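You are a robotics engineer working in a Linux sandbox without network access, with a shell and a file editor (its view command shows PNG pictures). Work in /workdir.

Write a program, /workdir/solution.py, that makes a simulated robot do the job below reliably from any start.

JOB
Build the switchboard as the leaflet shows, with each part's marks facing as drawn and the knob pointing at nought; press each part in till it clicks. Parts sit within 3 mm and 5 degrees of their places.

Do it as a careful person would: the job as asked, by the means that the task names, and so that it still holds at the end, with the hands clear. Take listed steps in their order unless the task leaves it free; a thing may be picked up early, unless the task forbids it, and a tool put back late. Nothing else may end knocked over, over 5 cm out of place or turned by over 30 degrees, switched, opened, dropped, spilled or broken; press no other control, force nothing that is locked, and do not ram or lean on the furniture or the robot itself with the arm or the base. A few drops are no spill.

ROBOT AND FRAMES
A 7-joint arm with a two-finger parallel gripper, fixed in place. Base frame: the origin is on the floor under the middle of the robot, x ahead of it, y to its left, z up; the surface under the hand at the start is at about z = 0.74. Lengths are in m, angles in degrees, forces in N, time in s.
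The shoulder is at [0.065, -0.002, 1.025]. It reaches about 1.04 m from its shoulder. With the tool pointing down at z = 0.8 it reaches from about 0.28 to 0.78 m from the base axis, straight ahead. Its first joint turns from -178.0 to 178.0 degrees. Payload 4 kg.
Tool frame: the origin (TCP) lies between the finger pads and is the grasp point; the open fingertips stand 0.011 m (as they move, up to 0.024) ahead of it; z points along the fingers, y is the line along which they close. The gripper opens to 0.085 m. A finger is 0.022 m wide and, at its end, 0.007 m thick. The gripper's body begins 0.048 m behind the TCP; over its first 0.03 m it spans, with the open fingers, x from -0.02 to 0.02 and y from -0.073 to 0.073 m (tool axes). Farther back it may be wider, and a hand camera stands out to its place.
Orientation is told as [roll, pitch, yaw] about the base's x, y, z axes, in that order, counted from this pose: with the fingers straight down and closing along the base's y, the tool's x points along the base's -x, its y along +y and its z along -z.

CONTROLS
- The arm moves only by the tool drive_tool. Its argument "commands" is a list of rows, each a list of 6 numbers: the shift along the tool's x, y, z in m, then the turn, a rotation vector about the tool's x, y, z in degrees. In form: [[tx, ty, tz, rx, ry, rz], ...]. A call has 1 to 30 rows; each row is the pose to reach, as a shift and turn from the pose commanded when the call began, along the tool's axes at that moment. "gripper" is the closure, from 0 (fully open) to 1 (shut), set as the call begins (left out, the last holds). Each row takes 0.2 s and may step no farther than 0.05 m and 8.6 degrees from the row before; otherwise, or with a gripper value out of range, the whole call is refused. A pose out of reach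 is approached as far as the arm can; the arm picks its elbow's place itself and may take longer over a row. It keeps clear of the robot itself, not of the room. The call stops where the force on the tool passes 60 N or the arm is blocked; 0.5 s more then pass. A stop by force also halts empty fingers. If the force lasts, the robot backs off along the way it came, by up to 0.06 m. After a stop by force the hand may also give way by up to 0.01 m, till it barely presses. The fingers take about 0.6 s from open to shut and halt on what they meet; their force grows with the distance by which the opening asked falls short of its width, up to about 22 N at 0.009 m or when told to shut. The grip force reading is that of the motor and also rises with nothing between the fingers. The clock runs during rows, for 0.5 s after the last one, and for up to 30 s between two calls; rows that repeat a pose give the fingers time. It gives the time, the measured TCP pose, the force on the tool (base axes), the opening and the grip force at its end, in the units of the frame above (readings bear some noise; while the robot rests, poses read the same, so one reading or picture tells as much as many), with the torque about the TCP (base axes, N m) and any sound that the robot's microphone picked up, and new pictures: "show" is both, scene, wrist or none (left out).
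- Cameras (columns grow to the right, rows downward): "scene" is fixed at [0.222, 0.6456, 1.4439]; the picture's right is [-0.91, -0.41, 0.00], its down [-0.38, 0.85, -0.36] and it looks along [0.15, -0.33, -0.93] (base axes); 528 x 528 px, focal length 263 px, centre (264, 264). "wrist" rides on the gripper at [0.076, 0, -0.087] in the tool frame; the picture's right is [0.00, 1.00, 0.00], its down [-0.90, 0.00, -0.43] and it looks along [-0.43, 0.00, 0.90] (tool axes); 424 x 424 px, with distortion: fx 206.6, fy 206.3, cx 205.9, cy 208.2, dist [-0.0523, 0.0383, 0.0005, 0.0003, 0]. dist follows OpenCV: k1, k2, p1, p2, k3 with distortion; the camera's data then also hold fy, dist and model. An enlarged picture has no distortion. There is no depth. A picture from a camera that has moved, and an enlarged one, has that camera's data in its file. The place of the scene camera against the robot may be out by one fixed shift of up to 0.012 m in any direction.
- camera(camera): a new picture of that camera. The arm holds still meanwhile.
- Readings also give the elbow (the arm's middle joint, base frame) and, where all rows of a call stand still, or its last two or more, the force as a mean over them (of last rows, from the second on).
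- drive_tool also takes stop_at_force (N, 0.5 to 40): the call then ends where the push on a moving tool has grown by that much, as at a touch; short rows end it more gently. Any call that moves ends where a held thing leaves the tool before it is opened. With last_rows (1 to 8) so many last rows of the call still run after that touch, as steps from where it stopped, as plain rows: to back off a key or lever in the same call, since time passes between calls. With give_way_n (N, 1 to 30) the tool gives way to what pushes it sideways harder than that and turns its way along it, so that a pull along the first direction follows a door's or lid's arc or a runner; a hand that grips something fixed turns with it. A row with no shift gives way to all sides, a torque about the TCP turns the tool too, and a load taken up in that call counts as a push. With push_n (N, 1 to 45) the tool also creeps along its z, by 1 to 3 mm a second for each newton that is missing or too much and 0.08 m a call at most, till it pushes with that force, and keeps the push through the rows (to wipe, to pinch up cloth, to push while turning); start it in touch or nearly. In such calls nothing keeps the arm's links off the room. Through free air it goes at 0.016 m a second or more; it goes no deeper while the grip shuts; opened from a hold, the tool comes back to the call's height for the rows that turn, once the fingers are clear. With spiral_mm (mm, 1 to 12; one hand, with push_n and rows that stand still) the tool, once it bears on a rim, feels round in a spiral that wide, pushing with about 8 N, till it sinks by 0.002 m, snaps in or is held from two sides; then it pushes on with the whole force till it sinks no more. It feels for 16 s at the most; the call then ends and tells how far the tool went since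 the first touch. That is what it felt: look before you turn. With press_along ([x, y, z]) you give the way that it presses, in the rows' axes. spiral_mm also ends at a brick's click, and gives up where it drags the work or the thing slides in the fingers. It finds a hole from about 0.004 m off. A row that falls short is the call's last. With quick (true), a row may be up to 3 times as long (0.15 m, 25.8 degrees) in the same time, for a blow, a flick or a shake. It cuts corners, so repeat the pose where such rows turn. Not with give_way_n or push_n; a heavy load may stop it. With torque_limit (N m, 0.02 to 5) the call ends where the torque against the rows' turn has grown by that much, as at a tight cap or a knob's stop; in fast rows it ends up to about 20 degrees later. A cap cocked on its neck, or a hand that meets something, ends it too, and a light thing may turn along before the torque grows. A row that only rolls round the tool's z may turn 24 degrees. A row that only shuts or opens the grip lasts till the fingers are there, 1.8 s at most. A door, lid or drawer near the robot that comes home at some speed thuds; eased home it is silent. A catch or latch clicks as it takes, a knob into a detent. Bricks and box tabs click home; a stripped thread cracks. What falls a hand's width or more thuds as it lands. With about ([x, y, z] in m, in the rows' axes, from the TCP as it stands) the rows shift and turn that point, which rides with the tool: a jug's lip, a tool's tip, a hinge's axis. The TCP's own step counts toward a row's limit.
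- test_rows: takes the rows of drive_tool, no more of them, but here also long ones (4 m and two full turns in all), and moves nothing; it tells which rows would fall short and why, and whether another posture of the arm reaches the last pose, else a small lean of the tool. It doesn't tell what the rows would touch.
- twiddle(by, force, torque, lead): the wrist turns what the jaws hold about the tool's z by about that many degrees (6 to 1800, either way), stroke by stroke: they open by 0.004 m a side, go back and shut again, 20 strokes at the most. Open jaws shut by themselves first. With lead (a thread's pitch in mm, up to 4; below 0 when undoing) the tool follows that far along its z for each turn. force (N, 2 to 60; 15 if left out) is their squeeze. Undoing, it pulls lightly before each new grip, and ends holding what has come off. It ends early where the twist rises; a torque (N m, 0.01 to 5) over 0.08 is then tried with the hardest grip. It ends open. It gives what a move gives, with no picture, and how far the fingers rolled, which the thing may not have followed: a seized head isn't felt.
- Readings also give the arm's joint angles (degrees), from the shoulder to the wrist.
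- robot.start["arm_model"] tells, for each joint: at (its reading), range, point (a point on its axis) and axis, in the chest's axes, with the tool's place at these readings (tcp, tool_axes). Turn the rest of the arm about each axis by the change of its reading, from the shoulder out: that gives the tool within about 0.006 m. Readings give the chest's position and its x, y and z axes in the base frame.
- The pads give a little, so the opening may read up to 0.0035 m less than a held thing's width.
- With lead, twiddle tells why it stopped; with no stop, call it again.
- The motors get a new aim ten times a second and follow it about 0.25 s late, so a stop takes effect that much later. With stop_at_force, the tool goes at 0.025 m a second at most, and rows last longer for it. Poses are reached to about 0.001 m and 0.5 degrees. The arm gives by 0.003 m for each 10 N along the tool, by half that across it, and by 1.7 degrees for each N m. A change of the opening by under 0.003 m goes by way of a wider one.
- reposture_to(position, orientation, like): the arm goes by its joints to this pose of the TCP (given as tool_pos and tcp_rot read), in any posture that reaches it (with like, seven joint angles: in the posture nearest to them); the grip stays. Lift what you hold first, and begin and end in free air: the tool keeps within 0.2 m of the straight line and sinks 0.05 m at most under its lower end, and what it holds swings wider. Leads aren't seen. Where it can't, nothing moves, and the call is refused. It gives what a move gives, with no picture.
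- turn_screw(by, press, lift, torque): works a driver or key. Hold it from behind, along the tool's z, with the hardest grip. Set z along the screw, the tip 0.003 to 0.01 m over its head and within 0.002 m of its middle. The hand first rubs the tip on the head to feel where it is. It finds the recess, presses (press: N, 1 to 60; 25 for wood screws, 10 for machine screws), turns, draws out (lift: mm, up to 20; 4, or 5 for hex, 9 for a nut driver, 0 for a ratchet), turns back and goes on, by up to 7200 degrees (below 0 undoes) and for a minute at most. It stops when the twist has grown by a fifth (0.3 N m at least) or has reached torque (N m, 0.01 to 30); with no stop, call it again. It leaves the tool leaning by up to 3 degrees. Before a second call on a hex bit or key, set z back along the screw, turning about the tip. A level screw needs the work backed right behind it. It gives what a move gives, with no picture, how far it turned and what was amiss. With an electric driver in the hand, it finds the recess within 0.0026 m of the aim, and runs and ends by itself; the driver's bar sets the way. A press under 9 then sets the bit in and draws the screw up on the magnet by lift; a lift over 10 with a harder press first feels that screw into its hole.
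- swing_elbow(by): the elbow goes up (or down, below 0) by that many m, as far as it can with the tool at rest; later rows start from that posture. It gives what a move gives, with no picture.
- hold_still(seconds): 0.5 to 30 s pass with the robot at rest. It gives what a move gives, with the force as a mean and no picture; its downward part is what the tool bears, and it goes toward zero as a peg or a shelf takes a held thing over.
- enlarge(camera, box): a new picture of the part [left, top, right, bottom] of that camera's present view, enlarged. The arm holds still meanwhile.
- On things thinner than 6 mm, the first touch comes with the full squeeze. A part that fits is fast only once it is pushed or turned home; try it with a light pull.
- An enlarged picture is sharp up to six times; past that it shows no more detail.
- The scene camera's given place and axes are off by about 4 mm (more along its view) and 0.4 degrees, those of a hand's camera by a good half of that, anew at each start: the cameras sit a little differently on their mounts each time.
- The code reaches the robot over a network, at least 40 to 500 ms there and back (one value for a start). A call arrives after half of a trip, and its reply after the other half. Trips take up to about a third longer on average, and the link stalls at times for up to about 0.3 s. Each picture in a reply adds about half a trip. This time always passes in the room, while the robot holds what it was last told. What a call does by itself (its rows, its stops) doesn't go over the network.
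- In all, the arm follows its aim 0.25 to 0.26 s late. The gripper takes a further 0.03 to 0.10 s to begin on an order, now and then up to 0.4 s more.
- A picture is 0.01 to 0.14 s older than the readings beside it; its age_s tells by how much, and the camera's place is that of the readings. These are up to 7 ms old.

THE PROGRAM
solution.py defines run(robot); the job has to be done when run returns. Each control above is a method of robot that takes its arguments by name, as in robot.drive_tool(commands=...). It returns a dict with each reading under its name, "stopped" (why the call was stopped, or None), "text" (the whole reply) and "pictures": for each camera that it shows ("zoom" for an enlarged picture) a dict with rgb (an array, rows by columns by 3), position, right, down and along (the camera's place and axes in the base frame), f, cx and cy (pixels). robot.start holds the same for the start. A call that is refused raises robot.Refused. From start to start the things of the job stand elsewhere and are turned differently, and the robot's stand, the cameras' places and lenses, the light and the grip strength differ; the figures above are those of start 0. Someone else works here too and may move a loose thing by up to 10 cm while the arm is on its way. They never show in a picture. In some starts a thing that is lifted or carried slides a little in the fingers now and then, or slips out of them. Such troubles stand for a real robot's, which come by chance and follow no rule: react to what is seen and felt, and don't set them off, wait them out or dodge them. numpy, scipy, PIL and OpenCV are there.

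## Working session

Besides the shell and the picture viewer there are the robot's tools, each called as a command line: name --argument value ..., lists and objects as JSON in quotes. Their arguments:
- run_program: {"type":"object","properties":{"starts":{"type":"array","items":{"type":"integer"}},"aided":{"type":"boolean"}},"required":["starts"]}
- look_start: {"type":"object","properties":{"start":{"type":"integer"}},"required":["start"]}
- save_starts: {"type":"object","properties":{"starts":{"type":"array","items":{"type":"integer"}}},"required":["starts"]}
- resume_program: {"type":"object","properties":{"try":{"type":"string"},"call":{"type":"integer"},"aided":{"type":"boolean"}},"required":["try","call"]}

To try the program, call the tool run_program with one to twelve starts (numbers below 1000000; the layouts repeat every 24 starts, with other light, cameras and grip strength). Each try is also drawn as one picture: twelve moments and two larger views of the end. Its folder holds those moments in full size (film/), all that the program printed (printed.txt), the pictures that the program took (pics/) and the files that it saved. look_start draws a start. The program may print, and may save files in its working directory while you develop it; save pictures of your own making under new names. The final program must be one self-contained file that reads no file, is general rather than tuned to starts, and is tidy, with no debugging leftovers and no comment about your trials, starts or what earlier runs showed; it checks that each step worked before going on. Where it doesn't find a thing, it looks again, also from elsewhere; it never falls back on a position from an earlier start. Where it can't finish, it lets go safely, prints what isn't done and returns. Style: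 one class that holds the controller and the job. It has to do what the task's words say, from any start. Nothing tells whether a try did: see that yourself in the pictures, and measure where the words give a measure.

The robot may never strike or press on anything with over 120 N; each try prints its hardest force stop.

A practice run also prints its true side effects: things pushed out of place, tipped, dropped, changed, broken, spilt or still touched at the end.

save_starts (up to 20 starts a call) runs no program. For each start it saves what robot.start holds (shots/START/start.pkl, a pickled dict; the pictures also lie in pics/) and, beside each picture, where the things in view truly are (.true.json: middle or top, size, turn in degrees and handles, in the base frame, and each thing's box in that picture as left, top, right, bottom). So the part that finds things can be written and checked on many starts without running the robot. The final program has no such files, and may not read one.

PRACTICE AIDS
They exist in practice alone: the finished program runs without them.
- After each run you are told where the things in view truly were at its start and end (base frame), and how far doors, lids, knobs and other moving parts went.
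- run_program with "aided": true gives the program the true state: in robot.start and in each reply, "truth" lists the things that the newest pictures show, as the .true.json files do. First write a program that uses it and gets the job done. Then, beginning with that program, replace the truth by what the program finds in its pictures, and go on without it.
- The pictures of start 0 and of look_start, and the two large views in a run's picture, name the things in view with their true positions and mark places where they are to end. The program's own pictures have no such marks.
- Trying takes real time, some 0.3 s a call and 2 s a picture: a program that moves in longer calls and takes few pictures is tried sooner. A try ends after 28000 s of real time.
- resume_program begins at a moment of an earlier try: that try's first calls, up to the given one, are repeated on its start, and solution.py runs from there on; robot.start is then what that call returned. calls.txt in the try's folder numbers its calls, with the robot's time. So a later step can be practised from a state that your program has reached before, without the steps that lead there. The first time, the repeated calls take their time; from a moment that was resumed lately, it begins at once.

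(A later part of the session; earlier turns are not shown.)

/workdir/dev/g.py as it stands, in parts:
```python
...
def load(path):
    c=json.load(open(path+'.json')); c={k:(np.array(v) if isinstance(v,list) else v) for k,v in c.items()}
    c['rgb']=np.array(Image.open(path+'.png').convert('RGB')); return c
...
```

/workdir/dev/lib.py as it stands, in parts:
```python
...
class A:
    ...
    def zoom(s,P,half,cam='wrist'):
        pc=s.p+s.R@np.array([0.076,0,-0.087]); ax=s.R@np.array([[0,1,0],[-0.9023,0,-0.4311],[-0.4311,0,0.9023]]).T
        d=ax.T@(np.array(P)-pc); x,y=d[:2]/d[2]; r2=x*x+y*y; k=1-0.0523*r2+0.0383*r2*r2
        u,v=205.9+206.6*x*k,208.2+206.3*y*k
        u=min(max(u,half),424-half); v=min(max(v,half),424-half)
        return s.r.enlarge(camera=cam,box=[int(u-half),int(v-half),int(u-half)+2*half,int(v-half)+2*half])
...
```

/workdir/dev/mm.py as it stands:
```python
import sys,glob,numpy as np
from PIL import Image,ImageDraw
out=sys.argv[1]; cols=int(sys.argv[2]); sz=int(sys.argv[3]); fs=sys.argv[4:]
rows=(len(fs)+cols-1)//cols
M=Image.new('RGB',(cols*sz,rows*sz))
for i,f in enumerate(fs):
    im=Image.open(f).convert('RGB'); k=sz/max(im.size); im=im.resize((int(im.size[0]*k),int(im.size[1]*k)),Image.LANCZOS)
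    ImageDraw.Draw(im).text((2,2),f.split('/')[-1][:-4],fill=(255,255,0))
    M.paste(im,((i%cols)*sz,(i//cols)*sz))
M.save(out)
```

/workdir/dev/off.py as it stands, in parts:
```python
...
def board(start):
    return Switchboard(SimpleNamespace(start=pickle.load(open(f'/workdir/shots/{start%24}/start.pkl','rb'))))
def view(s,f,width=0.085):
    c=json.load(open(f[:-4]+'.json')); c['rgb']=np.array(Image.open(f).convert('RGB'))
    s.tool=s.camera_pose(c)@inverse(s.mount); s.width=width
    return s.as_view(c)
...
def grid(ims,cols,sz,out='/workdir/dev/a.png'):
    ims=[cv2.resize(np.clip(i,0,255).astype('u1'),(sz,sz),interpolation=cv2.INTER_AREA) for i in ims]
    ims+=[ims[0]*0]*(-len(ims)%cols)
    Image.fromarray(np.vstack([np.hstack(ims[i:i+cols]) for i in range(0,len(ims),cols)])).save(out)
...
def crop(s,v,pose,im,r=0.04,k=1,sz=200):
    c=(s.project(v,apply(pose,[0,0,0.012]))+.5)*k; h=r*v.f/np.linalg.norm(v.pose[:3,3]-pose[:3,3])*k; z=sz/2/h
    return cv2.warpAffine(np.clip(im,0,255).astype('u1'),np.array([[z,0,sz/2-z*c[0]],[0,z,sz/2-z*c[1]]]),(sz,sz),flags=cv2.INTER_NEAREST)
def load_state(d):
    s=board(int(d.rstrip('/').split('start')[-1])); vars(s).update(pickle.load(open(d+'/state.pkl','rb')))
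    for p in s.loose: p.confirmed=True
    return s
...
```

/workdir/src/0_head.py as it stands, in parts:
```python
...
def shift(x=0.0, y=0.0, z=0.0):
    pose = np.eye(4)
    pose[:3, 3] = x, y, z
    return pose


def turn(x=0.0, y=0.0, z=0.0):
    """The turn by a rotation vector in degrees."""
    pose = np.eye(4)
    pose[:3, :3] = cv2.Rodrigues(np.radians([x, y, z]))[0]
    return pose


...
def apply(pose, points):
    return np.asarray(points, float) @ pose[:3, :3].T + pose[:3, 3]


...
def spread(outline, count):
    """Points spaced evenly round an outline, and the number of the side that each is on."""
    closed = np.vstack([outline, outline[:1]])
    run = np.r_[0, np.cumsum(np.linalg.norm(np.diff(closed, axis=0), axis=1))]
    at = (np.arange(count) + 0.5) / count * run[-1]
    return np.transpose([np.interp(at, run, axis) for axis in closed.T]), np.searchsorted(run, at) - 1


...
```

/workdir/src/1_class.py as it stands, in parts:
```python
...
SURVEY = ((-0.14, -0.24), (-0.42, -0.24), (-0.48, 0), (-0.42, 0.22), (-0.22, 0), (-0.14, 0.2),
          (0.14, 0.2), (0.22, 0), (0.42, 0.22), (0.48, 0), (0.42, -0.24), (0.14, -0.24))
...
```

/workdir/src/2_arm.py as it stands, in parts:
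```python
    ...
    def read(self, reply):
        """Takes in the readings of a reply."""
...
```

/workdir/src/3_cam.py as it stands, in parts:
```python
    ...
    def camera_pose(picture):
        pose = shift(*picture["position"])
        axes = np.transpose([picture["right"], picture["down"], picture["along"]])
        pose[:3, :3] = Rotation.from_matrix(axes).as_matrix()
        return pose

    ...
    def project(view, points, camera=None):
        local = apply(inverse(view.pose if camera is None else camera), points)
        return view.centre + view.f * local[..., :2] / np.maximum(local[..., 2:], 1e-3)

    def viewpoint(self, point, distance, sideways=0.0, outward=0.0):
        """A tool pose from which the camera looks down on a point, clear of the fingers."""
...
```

View /workdir/dev/a.png

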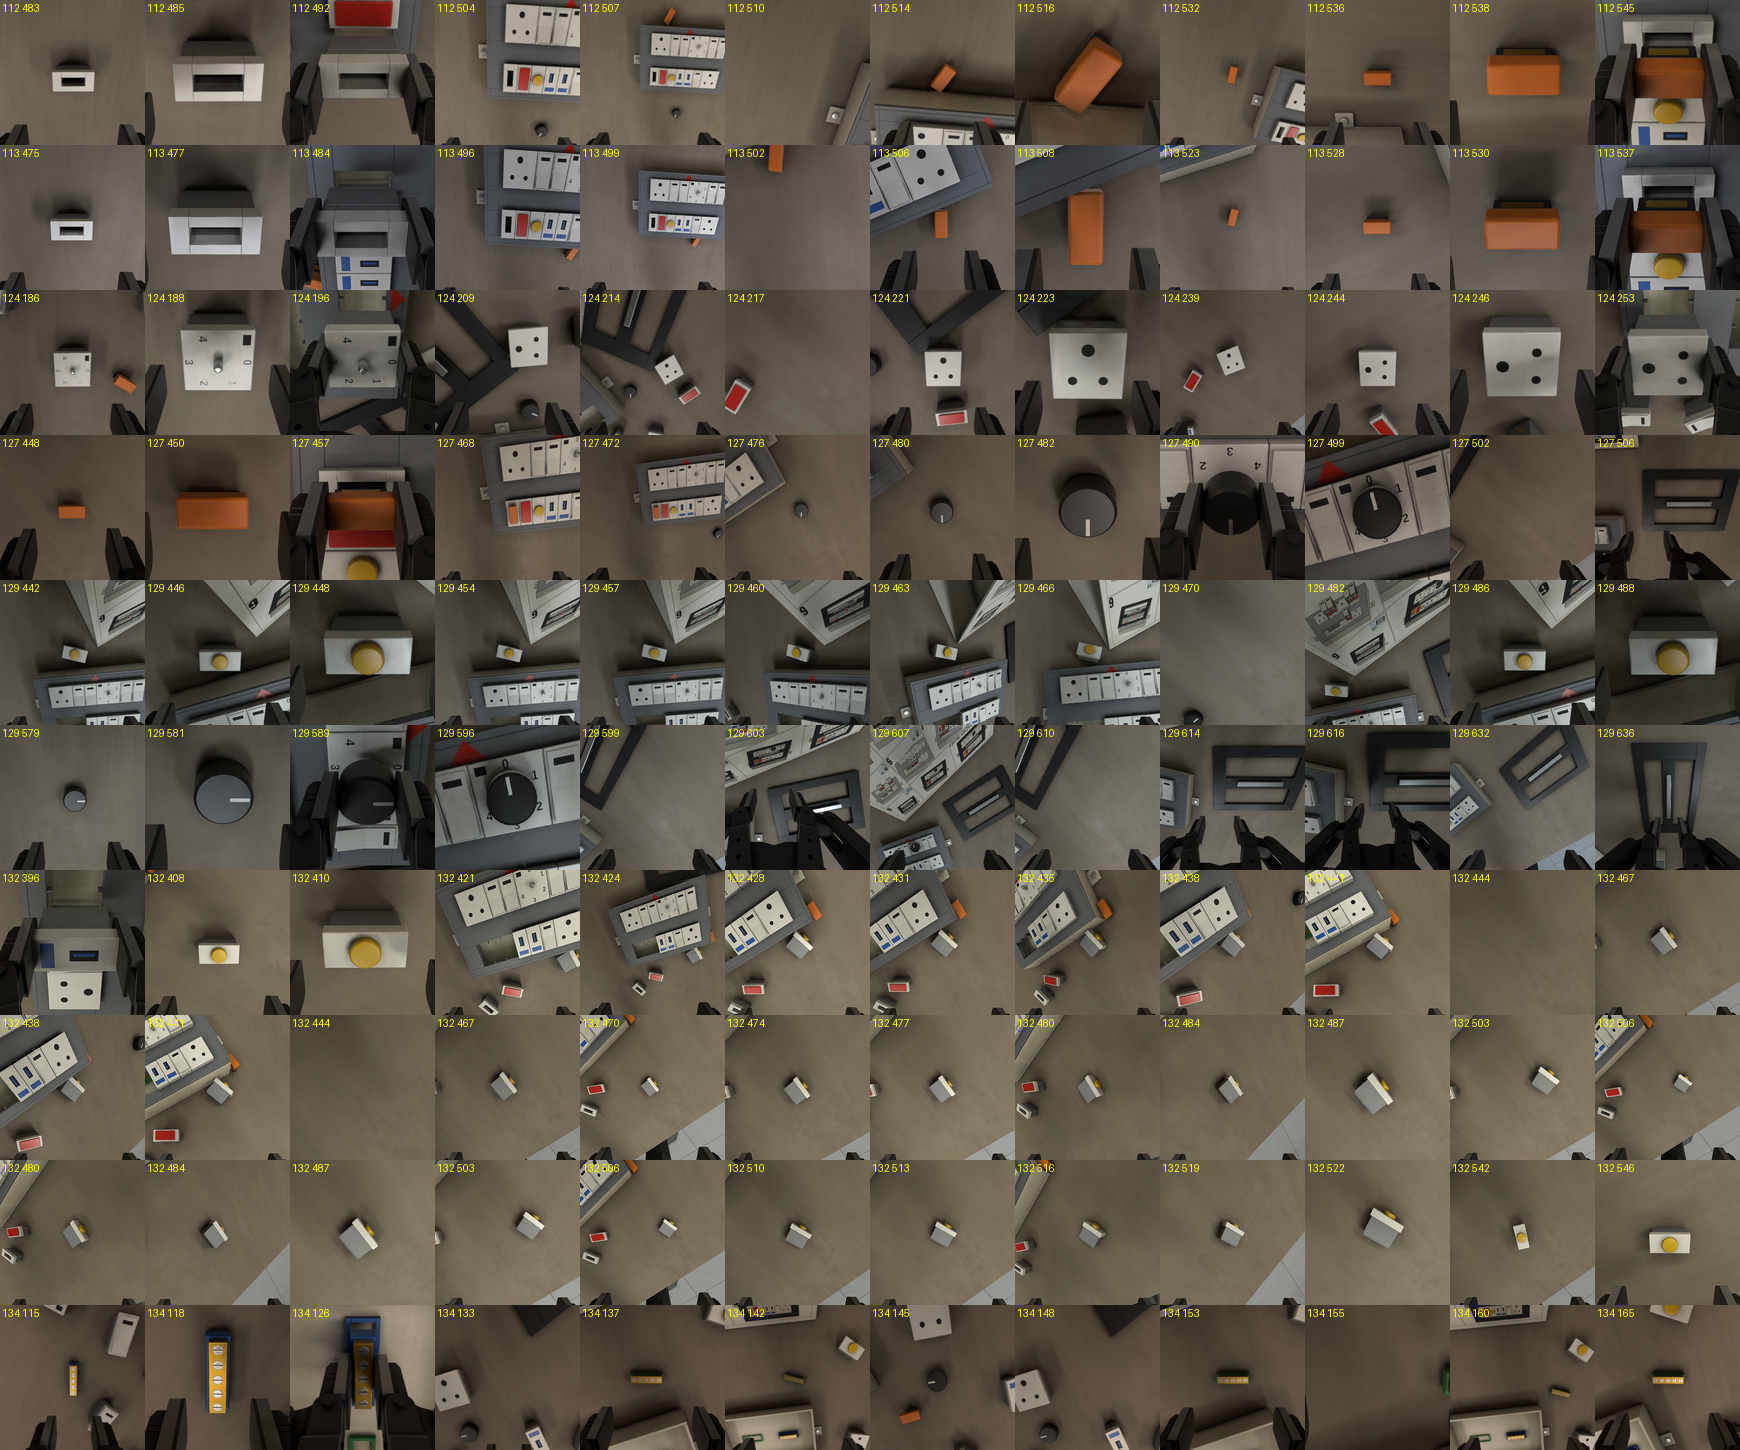

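View /workdir/runs/034_start129/film.png

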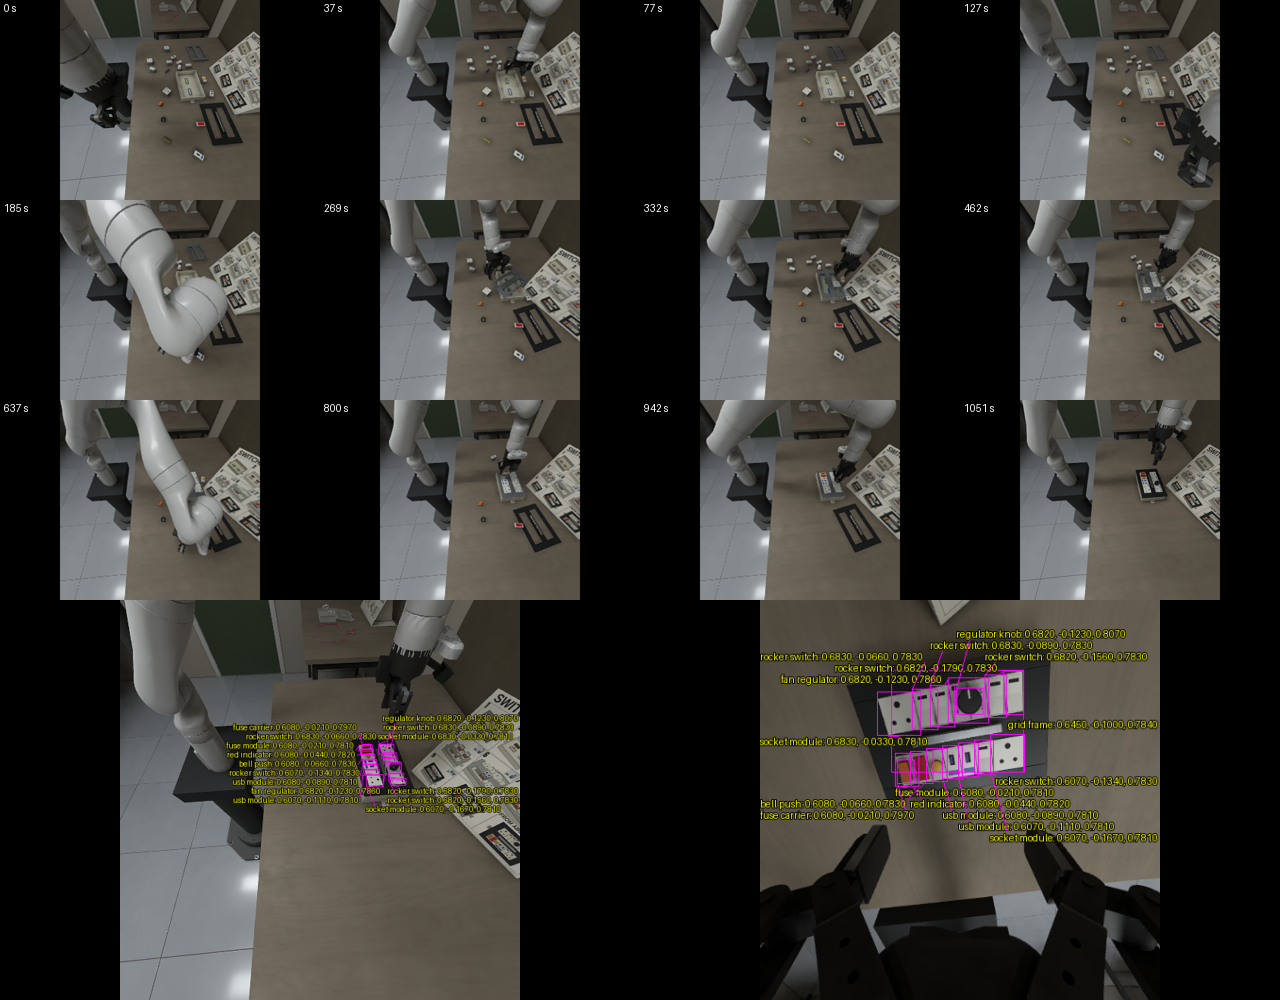

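```bash
cd /workdir; d=runs/034_start129; ls $d/pics | grep png | sort -n | tr '\n' ' ' | sed 's/_zoom.png//g'; echo; sed -n 375,470p $d/calls.txt | awk '{printf "%s:%s:%s ", $1,$2,substr($4,1,3)}'
```

```text
000_scene.png 000_wrist.png 006 010 013 017 021 025 030 035 039 043 047 051 055 059 063 067 071 074 078 083 085 093 102 104 112 125 127 137 142 144 161 165 168 176 183 186 193 205 207 215 227 229 236 248 250 258 270 272 279 291 293 301 313 316 324 336 338 345 357 359 366 377 381 383 399 403 405 414 425 429 433 435 442 446 448 454 457 460 463 466 470 482 486 488 496 507 511 515 517 525 536 538 545 557 559 566 579 581 589 596 599 603 607 610 614 616 632 636 638 645 657 
375:688.4:dri 376:690.5:rep 377:691.8:dri 378:692.0:enl 379:693.6:dri 380:694.7:dri 381:695.7:rep 382:695.9:enl 383:698.1:dri 384:699.1:rep 385:700.2:dri 386:700.5:enl 387:702.3:rep 388:702.5:enl 389:704.0:dri 390:705.5:dri 391:706.6:dri 392:707.8:dri 393:708.9:rep 394:709.1:enl 395:711.2:dri 396:712.2:rep 397:713.4:dri 398:713.5:enl 399:715.4:rep 400:715.6:enl 401:717.4:dri 402:718.9:dri 403:720.0:dri 404:721.1:dri 405:722.3:rep 406:722.5:enl 407:724.5:dri 408:725.4:rep 409:725.6:enl 410:727.7:dri 411:729.0:rep 412:729.2:enl 413:732.5:dri 414:734.5:rep 415:734.7:enl 416:737.2:dri 417:739.6:rep 418:739.8:enl 419:758.3:dri 420:759.7:rep 421:759.9:enl 422:764.7:dri 423:766.6:rep 424:767.7:dri 425:770.4:dri 426:772.1:dri 427:773.0:dri 428:775.8:dri 429:776.6:dri 430:777.8:dri 431:780.1:dri 432:781.5:rep 433:781.8:enl 434:784.7:dri 435:785.7:rep 436:787.0:dri 437:787.2:enl 438:789.1:rep 439:789.3:enl 440:791.5:dri 441:792.4:rep 442:794.0:dri 443:796.0:dri 444:799.9:dri 445:800.9:rep 446:801.1:enl 447:803.7:dri 448:804.8:dri 449:806.3:dri 450:807.7:dri 451:808.9:rep 452:811.6:dri 453:813.0:dri 454:816.6:dri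 455:818.7:rep 456:819.8:dri 457:820.0:enl 458:821.6:dri 459:825.1:dri 460:826.5:rep 461:826.7:enl 462:830.9:dri 463:832.2:rep 464:833.3:dri 465:833.5:enl 466:835.3:rep 467:835.5:enl 468:837.7:dri 469:838.7:rep 470:840.3:dri 
```

```bash
cd /workdir; d=runs/034_start129; files=""; for n in 047 051 055 059 063 067 071 074 078 083 085 093 102 104 112 125 127 137 142 144 161 165 168 176; do files="$files $d/pics/${n}_zoom.png"; done; python3 dev/mm.py dev/a.png 8 200 $files;  python3 dev/mm.py dev/b.png 4 400 $d/film/0[2-5]*.png; sed -n 40,165p $d/calls.txt | awk '{printf "%s:%s:%s ", $1,$2,substr($4,1,3)}'; cat $d/pics/083_zoom.json
```

```text
40:91.1:rep 41:91.3:enl 42:99.7:dri 43:100.7:rep 44:101.0:enl 45:111.4:dri 46:112.4:rep 47:112.6:enl 48:119.8:dri 49:120.8:rep 50:121.0:enl 51:125.8:dri 52:126.8:rep 53:127.0:enl 54:131.8:dri 55:132.7:rep 56:132.9:enl 57:138.2:dri 58:139.5:rep 59:139.7:enl 60:147.2:dri 61:149.1:rep 62:150.4:dri 63:150.6:enl 64:152.6:rep 65:152.8:enl 66:155.4:dri 67:156.3:rep 68:157.4:dri 69:159.2:dri 70:161.9:dri 71:163.2:rep 72:163.5:enl 73:165.4:dri 74:166.5:dri 75:168.2:dri 76:174.8:dri 77:175.9:rep 78:177.0:dri 79:177.2:enl 80:178.9:rep 81:179.1:enl 82:181.7:dri 83:182.6:rep 84:183.8:dri 85:185.5:dri 86:191.8:dri 87:193.1:rep 88:193.3:enl 89:195.4:dri 90:196.8:dri 91:198.5:dri 92:199.6:dri 93:201.0:rep 94:203.8:dri 95:205.5:dri 96:211.5:dri 97:213.0:rep 98:214.3:dri 99:214.5:enl 100:218.2:rep 101:218.4:enl 102:221.2:dri 103:222.2:rep 104:223.5:dri 105:225.1:dri 106:226.9:dri 107:228.3:dri 108:230.8:dri 109:232.2:rep 110:232.4:enl 111:241.1:dri 112:242.1:rep 113:243.6:dri 114:243.8:enl 115:247.3:rep 116:247.5:enl 117:250.4:dri 118:251.3:rep 119:252.9:dri 120:254.6:dri 121:255.5:dri 122:259.8:dri 123:260.9:rep 124:263.4:dri 125:264.7:hol 126:265.8:dri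 127:267.4:dri 128:268.8:dri 129:271.9:dri 130:273.4:rep 131:273.6:enl 132:280.4:dri 133:281.8:rep 134:282.9:dri 135:283.1:enl 136:288.7:rep 137:288.9:enl 138:290.5:dri 139:291.6:rep 140:293.2:dri 141:294.5:dri 142:298.0:dri 143:299.1:rep 144:299.3:enl 145:301.7:dri 146:302.8:dri 147:304.3:dri 148:309.1:dri 149:310.9:rep 150:312.0:dri 151:312.2:enl 152:314.0:rep 153:314.2:enl 154:316.4:dri 155:317.3:rep 156:318.9:dri 157:320.6:dri 158:325.4:dri 159:326.4:rep 160:326.6:enl 161:329.2:dri 162:330.4:dri 163:331.9:dri 164:333.0:dri 165:334.2:rep {"position": [0.5612, 0.1276, 0.9747], "right": [0.7275, -0.6862, -0.001], "down": [-0.6175, -0.6552, 0.4352], "along": [-0.2993, -0.316, -0.9003], "f": 494.7, "cx": 214.3, "cy": 283.8, "age_s": 0.016}
```

View /workdir/dev/a.png

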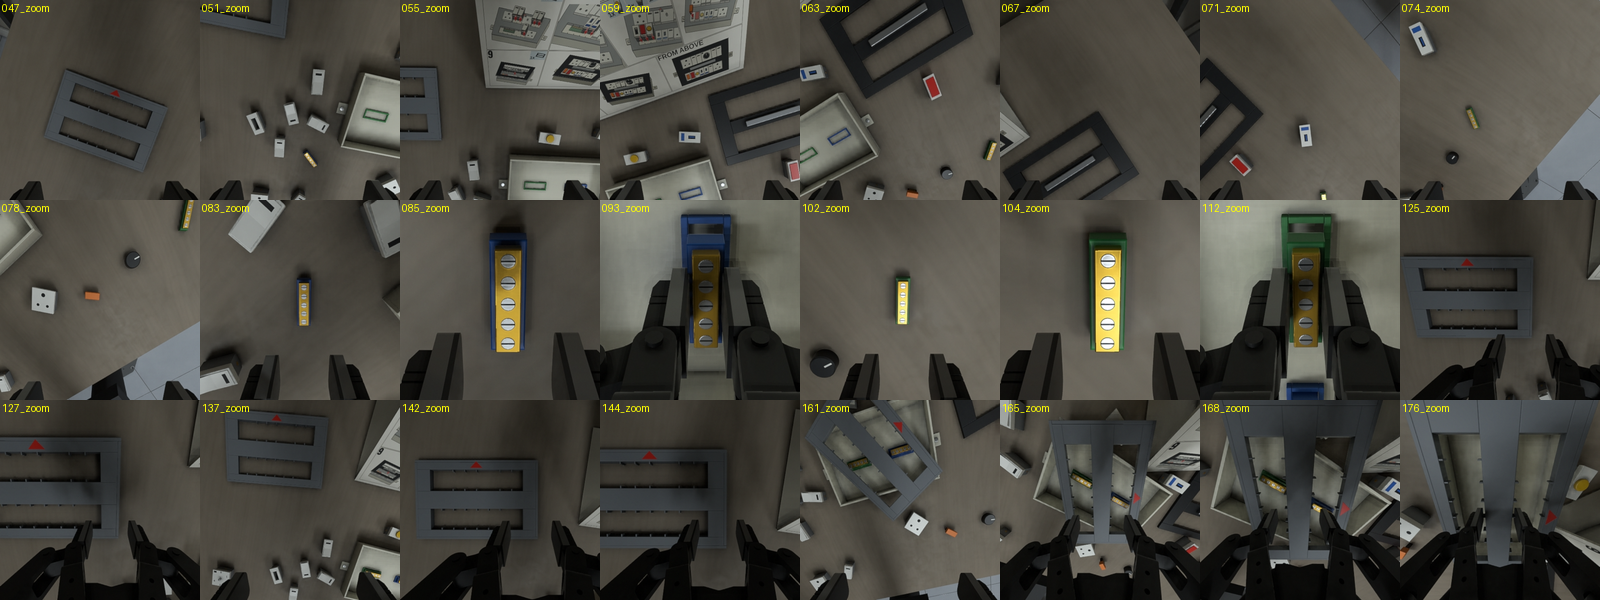

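View /workdir/dev/b.png

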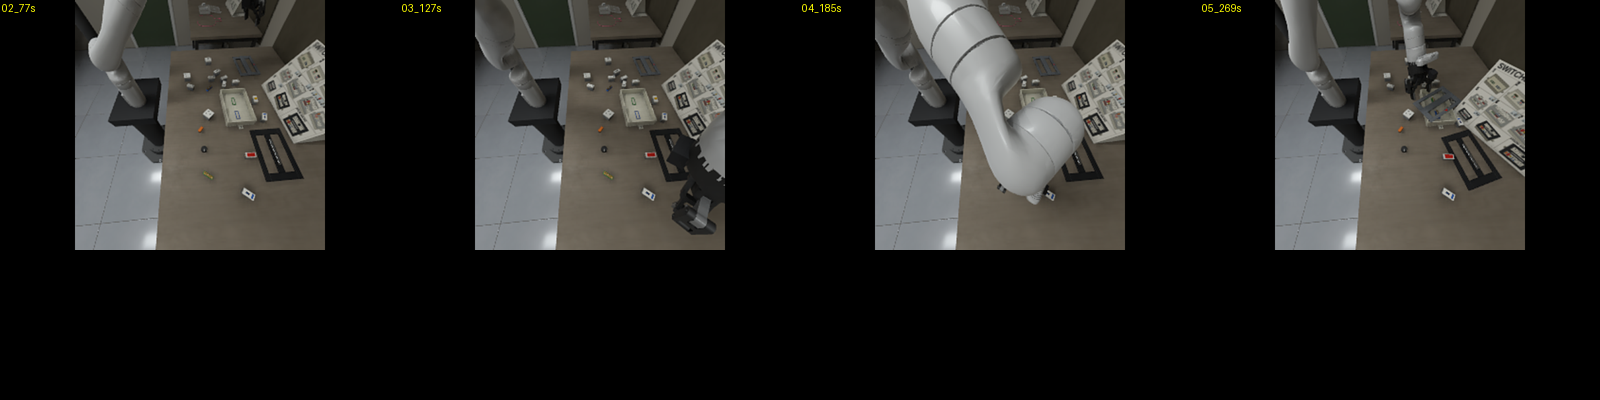

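```bash
cd /workdir; cat > dev/fl.py <<'EOF'
"""first film frame in red channel, last in cyan: what has moved shows coloured"""
import sys,glob,numpy as np
from PIL import Image,ImageDraw
ds=sys.argv[2:]; w,h=200,200; cols=8
M=Image.new('RGB',(cols*w,((len(ds)+cols-1)//cols)*h))
for i,d in enumerate(ds):
    fs=sorted(glob.glob(d+'/film/*.png')); a,b=(Image.open(f).convert('L') for f in (fs[0],fs[-1]))
    W,H=a.size; box=((W-H)//2,0,(W+H)//2,H)
    im=Image.merge('RGB',(a,b,b)).crop(box).resize((w,h),Image.LANCZOS).point(lambda v:min(255,int(v*1.4)))
    ImageDraw.Draw(im).text((2,2),d[-3:],fill=(255,255,0)); M.paste(im,((i%cols)*w,(i//cols)*h))
M.save(sys.argv[1])
EOF
python3 dev/fl.py dev/a.png runs/029_* runs/032_* runs/033_* runs/034_*; cat dev/off.py | head -60
```

```text
"""offline helpers: build a Switchboard without robot, load views of a run"""
import glob,json,pickle,sys,re
from PIL import Image
exec(''.join(open(f).read() for f in sorted(glob.glob('/workdir/src/*.py'))))
def log(*a,**k): pass
def board(start):
    return Switchboard(SimpleNamespace(start=pickle.load(open(f'/workdir/shots/{start%24}/start.pkl','rb'))))
def view(s,f,width=0.085):
    c=json.load(open(f[:-4]+'.json')); c['rgb']=np.array(Image.open(f).convert('RGB'))
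    s.tool=s.camera_pose(c)@inverse(s.mount); s.width=width
    return s.as_view(c)
def truth(start):
    return json.load(open(f'/workdir/shots/{start%24}/pics/000_scene.true.json'))['things']
PAL=np.array([[110,80,50],[255,255,255],[0,0,0],[255,0,0],[255,128,0],[255,255,0],[0,200,0],[0,80,255],[170,190,140],[255,0,255]],'u1')
def labelpic(v): return np.where((v.labels&SPOT>0)[...,None]&(v.labels&(TABLE|DARK|BEIGE)>0)[...,None]|(v.labels==SPOT)[...,None],np.array([0,255,255],'u1'),PAL[np.log2(np.maximum(v.labels&ANY,1)).astype(int)+9*(v.labels==0)])
def grid(ims,cols,sz,out='/workdir/dev/a.png'):
    ims=[cv2.resize(np.clip(i,0,255).astype('u1'),(sz,sz),interpolation=cv2.INTER_AREA) for i in ims]
    ims+=[ims[0]*0]*(-len(ims)%cols)
    Image.fromarray(np.vstack([np.hstack(ims[i:i+cols]) for i in range(0,len(ims),cols)])).save(out)
def overlay(s,v,name,pose,reach=1.0,k=2,gain=1.3):
    im=cv2.resize(np.clip(v.rgb*gain,0,255).astype('u1'),None,fx=k,fy=k,interpolation=cv2.INTER_CUBIC)
    for o in KINDS[name].edges:
        P,px,n,f=s.trace(v,o,pose,reach); uv=s.project(v,apply(pose,P)); r=abs(((uv-px)*n).sum(1))
        for p,ff,rr in zip(uv,f,r): cv2.circle(im,tuple(((p+.5)*k-.5).round().astype(int)),2,(0,255,0) if ff and rr<0.4 else (255,255,0) if ff else (255,0,0),-1)
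    return im
def kept(d):
    out=[]
    for f in sorted(glob.glob(d+'/keep*.pkl')):
        tag,v,name,pose=pickle.load(open(f,'rb'))[:4]; v=SimpleNamespace(**v); v.rgb=v.rgb.astype('f4'); out.append((tag,v,name,pose))
    return out
def kfit(s,v,name,pose,slack,reaches=(2.5,1.2,0.6)):
    s.mount_error=inverse(v.told)@v.pose; return s.fit([v],name,pose,slack,reaches)
def mm(T): return np.round(as_row(T)*[1e3,1e3,1e3,1,1,1],2)
def replay(d):
    """board with calibration of a run (from its log) and the list of its zoom pictures"""
    st=int(d.rstrip('/').split('start')[-1]); s=board(st)
    line=[l for l in open(d+'/log.txt') if l.startswith('box')][0]
    B,E=[np.array(x.split(),float)*[1e-3,1e-3,1e-3,1,1,1] for x in re.findall(r'\[(.*?)\]',line)[:2]]
    c=json.load(open(d+'/pics/000_wrist.json'))
    s.board=from_row(B); s.table=B[2]
    fs=sorted(glob.glob(d+'/pics/*zoom.png')); view(s,fs[0]); s.mount_error=from_row(E)
    return s,fs
def resurvey(d):
    s,fs=replay(d); k=len(fs)
    # survey pictures: the 12 whose camera looks at the survey points
    for x,y in SURVEY:
        P=apply(s.board,[x,y,0]); want=s.viewpoint(P,0.4)
        if want is None: print('no view',x,y); continue
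        for f in fs[:30]:
            c=json.load(open(f[:-4]+'.json'))
            if np.linalg.norm(np.array(c['position'])-(want@s.mount)[:3,3])<0.004:
                s.notice(view(s,f),P,0.22); break
    return s
NM={'green earth terminal':'green terminal','blue neutral terminal':'blue terminal','grid frame':'frame','socket module':'socket','rocker switch':'rocker','fan regulator':'regulator','red indicator':'indicator','usb module':'usb','regulator knob':'knob','cover plate':'cover'}
def true_parts(st): return [SimpleNamespace(name=NM.get(t['name'],t['name']),pose=shift(*t['centre'][:2],0.74)@turn(z=t['yaw']),score=1.0) for t in truth(st)]
def survey_views(d):
    s,fs=replay(d); out=[]
    for x,y in SURVEY:
        P=apply(s.board,[x,y,0]); want=s.viewpoint(P,0.4)
        if want is None: continue
```

View /workdir/dev/a.png

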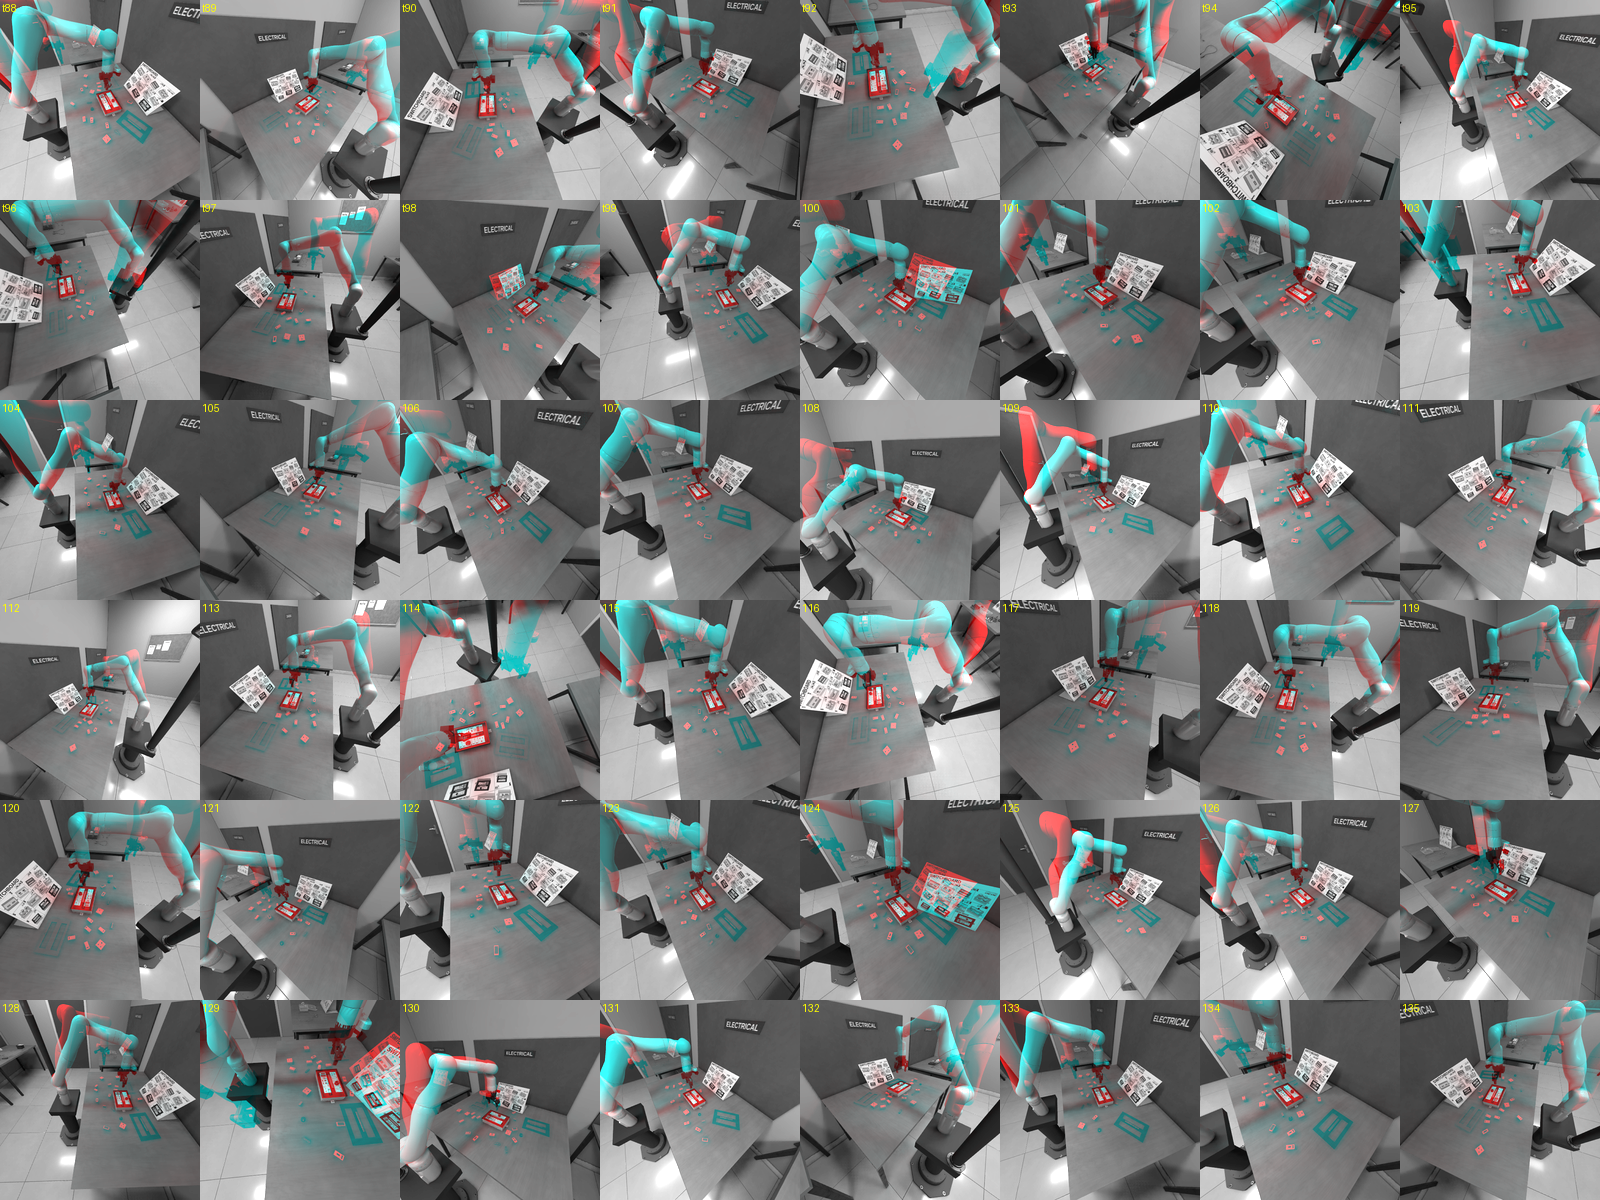

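```bash
cd /workdir; sed -n 60,100p dev/off.py; sed -i 's/SimpleNamespace(start=pickle/SimpleNamespace(Refused=KeyError,start=pickle/' dev/off.py
cat > dev/t27.py <<'EOF'
"""overlay a leaflet model on the survey pictures"""
exec(open('dev/off.py').read())
def lf(W=0.22,Y=0.27,L=0.33,lean=30):
    t=np.array([0,np.sin(np.radians(lean)),np.cos(np.radians(lean))])*L
    a,b=np.array([-W,Y,0]),np.array([W,Y,0])
    return np.array([a,b,b+t,a+t])
ims=[]
for d in sys.argv[1:]:
    s=load_state(d); fs=sorted(glob.glob(d+'/pics/*zoom.png'))
    for x,y in (SURVEY[5],SURVEY[6]):
        P=apply(s.board,[x,y,0]); want=s.viewpoint(P,0.4)
        for f in fs[:30]:
            c=json.load(open(f[:-4]+'.json'))
            if np.linalg.norm(np.array(c['position'])-(want@s.mount)[:3,3])<0.004:
                v=view(s,f); im=np.array(Image.open(f).convert('RGB'))
                Q=lf(); Q=spread(Q,200)[0]
                for p in s.project(v,apply(s.board,Q)): cv2.circle(im,tuple(np.clip(p,-999,999).round().astype(int).tolist()),1,(255,0,0),-1)
                cv2.putText(im,d[-3:],(5,25),0,0.9,(255,255,0),2); ims.append(im); break
grid(ims,8,210)
EOF
python3 dev/t27.py runs/029_* runs/032_*
```

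```text
        if want is None: continue
        for f in fs[:30]:
            c=json.load(open(f[:-4]+'.json'))
            if np.linalg.norm(np.array(c['position'])-(want@s.mount)[:3,3])<0.004: out.append((view(s,f),P)); break
    return s,out
def crop(s,v,pose,im,r=0.04,k=1,sz=200):
    c=(s.project(v,apply(pose,[0,0,0.012]))+.5)*k; h=r*v.f/np.linalg.norm(v.pose[:3,3]-pose[:3,3])*k; z=sz/2/h
    return cv2.warpAffine(np.clip(im,0,255).astype('u1'),np.array([[z,0,sz/2-z*c[0]],[0,z,sz/2-z*c[1]]]),(sz,sz),flags=cv2.INTER_NEAREST)
def load_state(d):
    s=board(int(d.rstrip('/').split('start')[-1])); vars(s).update(pickle.load(open(d+'/state.pkl','rb')))
    for p in s.loose: p.confirmed=True
    return s
def load_drop(f):
    d=pickle.load(open(f,'rb')); s=board(int(f.split('start')[-1].split('/')[0]))
    for k in ('loose','fitted','board','table','mount_error','table_colour','mount'): setattr(s,k,d[k])
    V=[SimpleNamespace(**v) for v in d['views']]
    for v in V:
        v.rgb=v.rgb.astype('f4'); dist=(v.pose[2,3]-s.table-0.03)/max(-v.pose[2,2],0.3); v.labels=s.label(v.rgb,v.labels>0,int(0.007*v.f/dist)*2+1)
    T=[t for t in (d['truth'] or []) if NM.get(t['name'],t['name'])==d['name']]
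    known=[p.pose[:3,3] for p in s.loose+s.fitted if p.name==d['name']]
    T=[t for t in T if all(np.linalg.norm(np.array(t['centre'][:2])-k[:2])>0.004 for k in known)]
    t=min(T,key=lambda t:np.linalg.norm(np.array(t['centre'])-d['point'])) if T else None
    return s,d,V,t
def wire(s,v,name,pose,k=2,gain=1.3,im=None):
    if im is None: im=cv2.resize(np.clip(v.rgb*gain,0,255).astype('u1'),None,fx=k,fy=k,interpolation=cv2.INTER_CUBIC)
    for i,b in enumerate(KINDS[name].blocks):
        B=skin([b],np.linalg.norm(KINDS[name].size)/50); eye=apply(inverse(pose),v.pose[:3,3])
        m=B.on_edge&(((eye-B.points)*B.normals).max(1)>0)
        for p in s.project(v,apply(pose,B.points[m])): cv2.circle(im,tuple(((p+.5)*k-.5).round().astype(int)),1,(255,0,0) if i==0 else (0,255,0),-1)
    return im
```

View /workdir/dev/a.png

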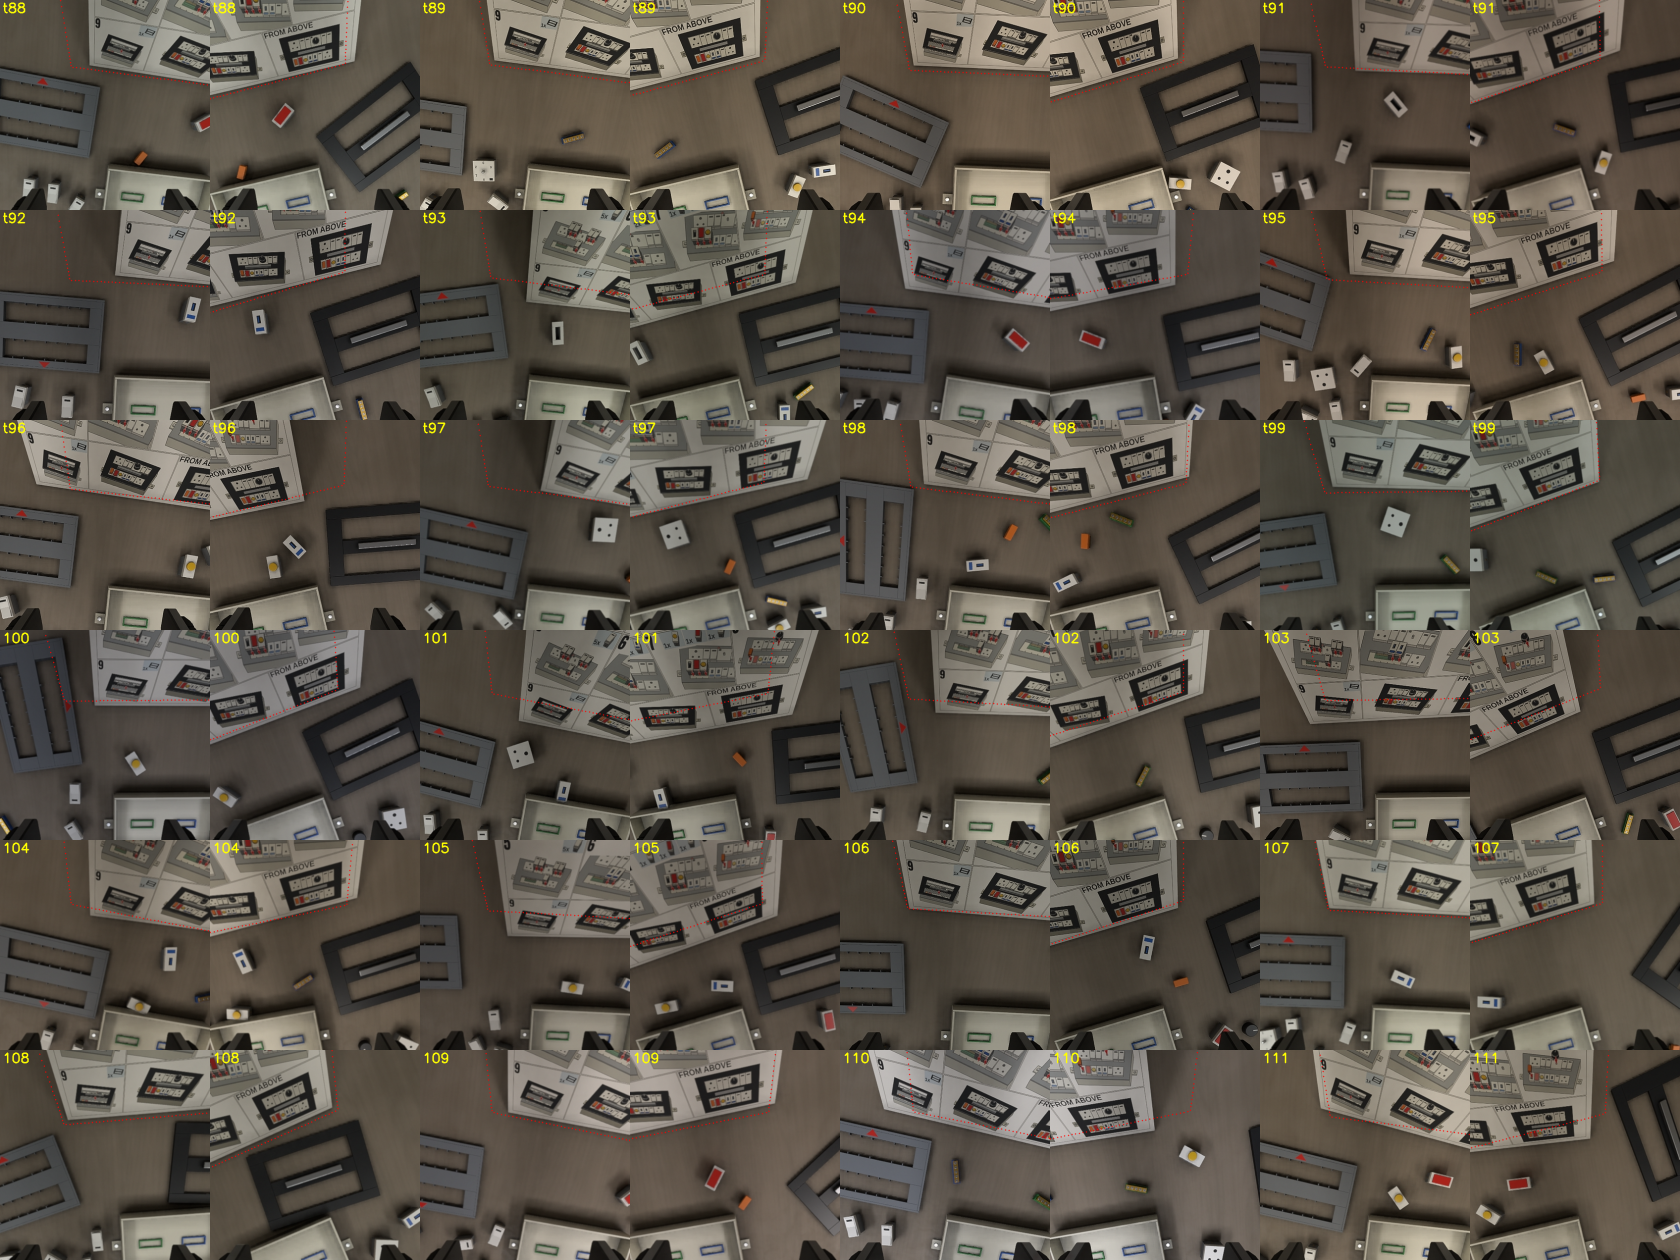

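```bash
cd /workdir; cat > dev/t28.py <<'EOF'
"""rectify pictures onto a leaning plane to read the leaflet's size"""
exec(open('dev/off.py').read())
def warp(s,c,im,T,xr,zr):
    X,Z=np.meshgrid(np.arange(*xr,0.001),np.arange(zr[1],zr[0],-0.001))
    P=apply(T,np.c_[X.ravel(),0*X.ravel(),Z.ravel()])
    v=SimpleNamespace(pose=c[0],f=c[1],centre=c[2]); uv=s.project(v,P).reshape(*X.shape,2).astype('f4')
    return cv2.remap(im,uv[...,0],uv[...,1],cv2.INTER_LINEAR)
d='runs/032_start106'; s=load_state(d); out=[]
fs=sorted(glob.glob(d+'/pics/*zoom.png'))
for f in [d+'/pics/000_scene.png',fs[0],fs[12],fs[13]]:
    c=json.load(open(f[:-4]+'.json')); im=np.array(Image.open(f).convert('RGB'))
    cam=s.camera_pose(c)@(s.mount_error if 'zoom' in f else np.eye(4))
    w=warp(s,(cam,c['f'],np.array([c['cx'],c['cy']])-.5),im,s.board@shift(0,0.272)@turn(x=-30),(-0.3,0.3),(-0.05,0.42))
    for k in range(0,600,50): w[:,k]=(255,0,0) if k!=300 else (0,255,0)
    for k in range(20,470,50): w[k]=(255,0,0) if k!=420 else (0,255,0)
    out.append(w)
Image.fromarray(np.vstack([np.hstack(out[:2]),np.hstack(out[2:])])).save('dev/a.png')
EOF
python3 dev/t28.py
```

```text
(no output)
```

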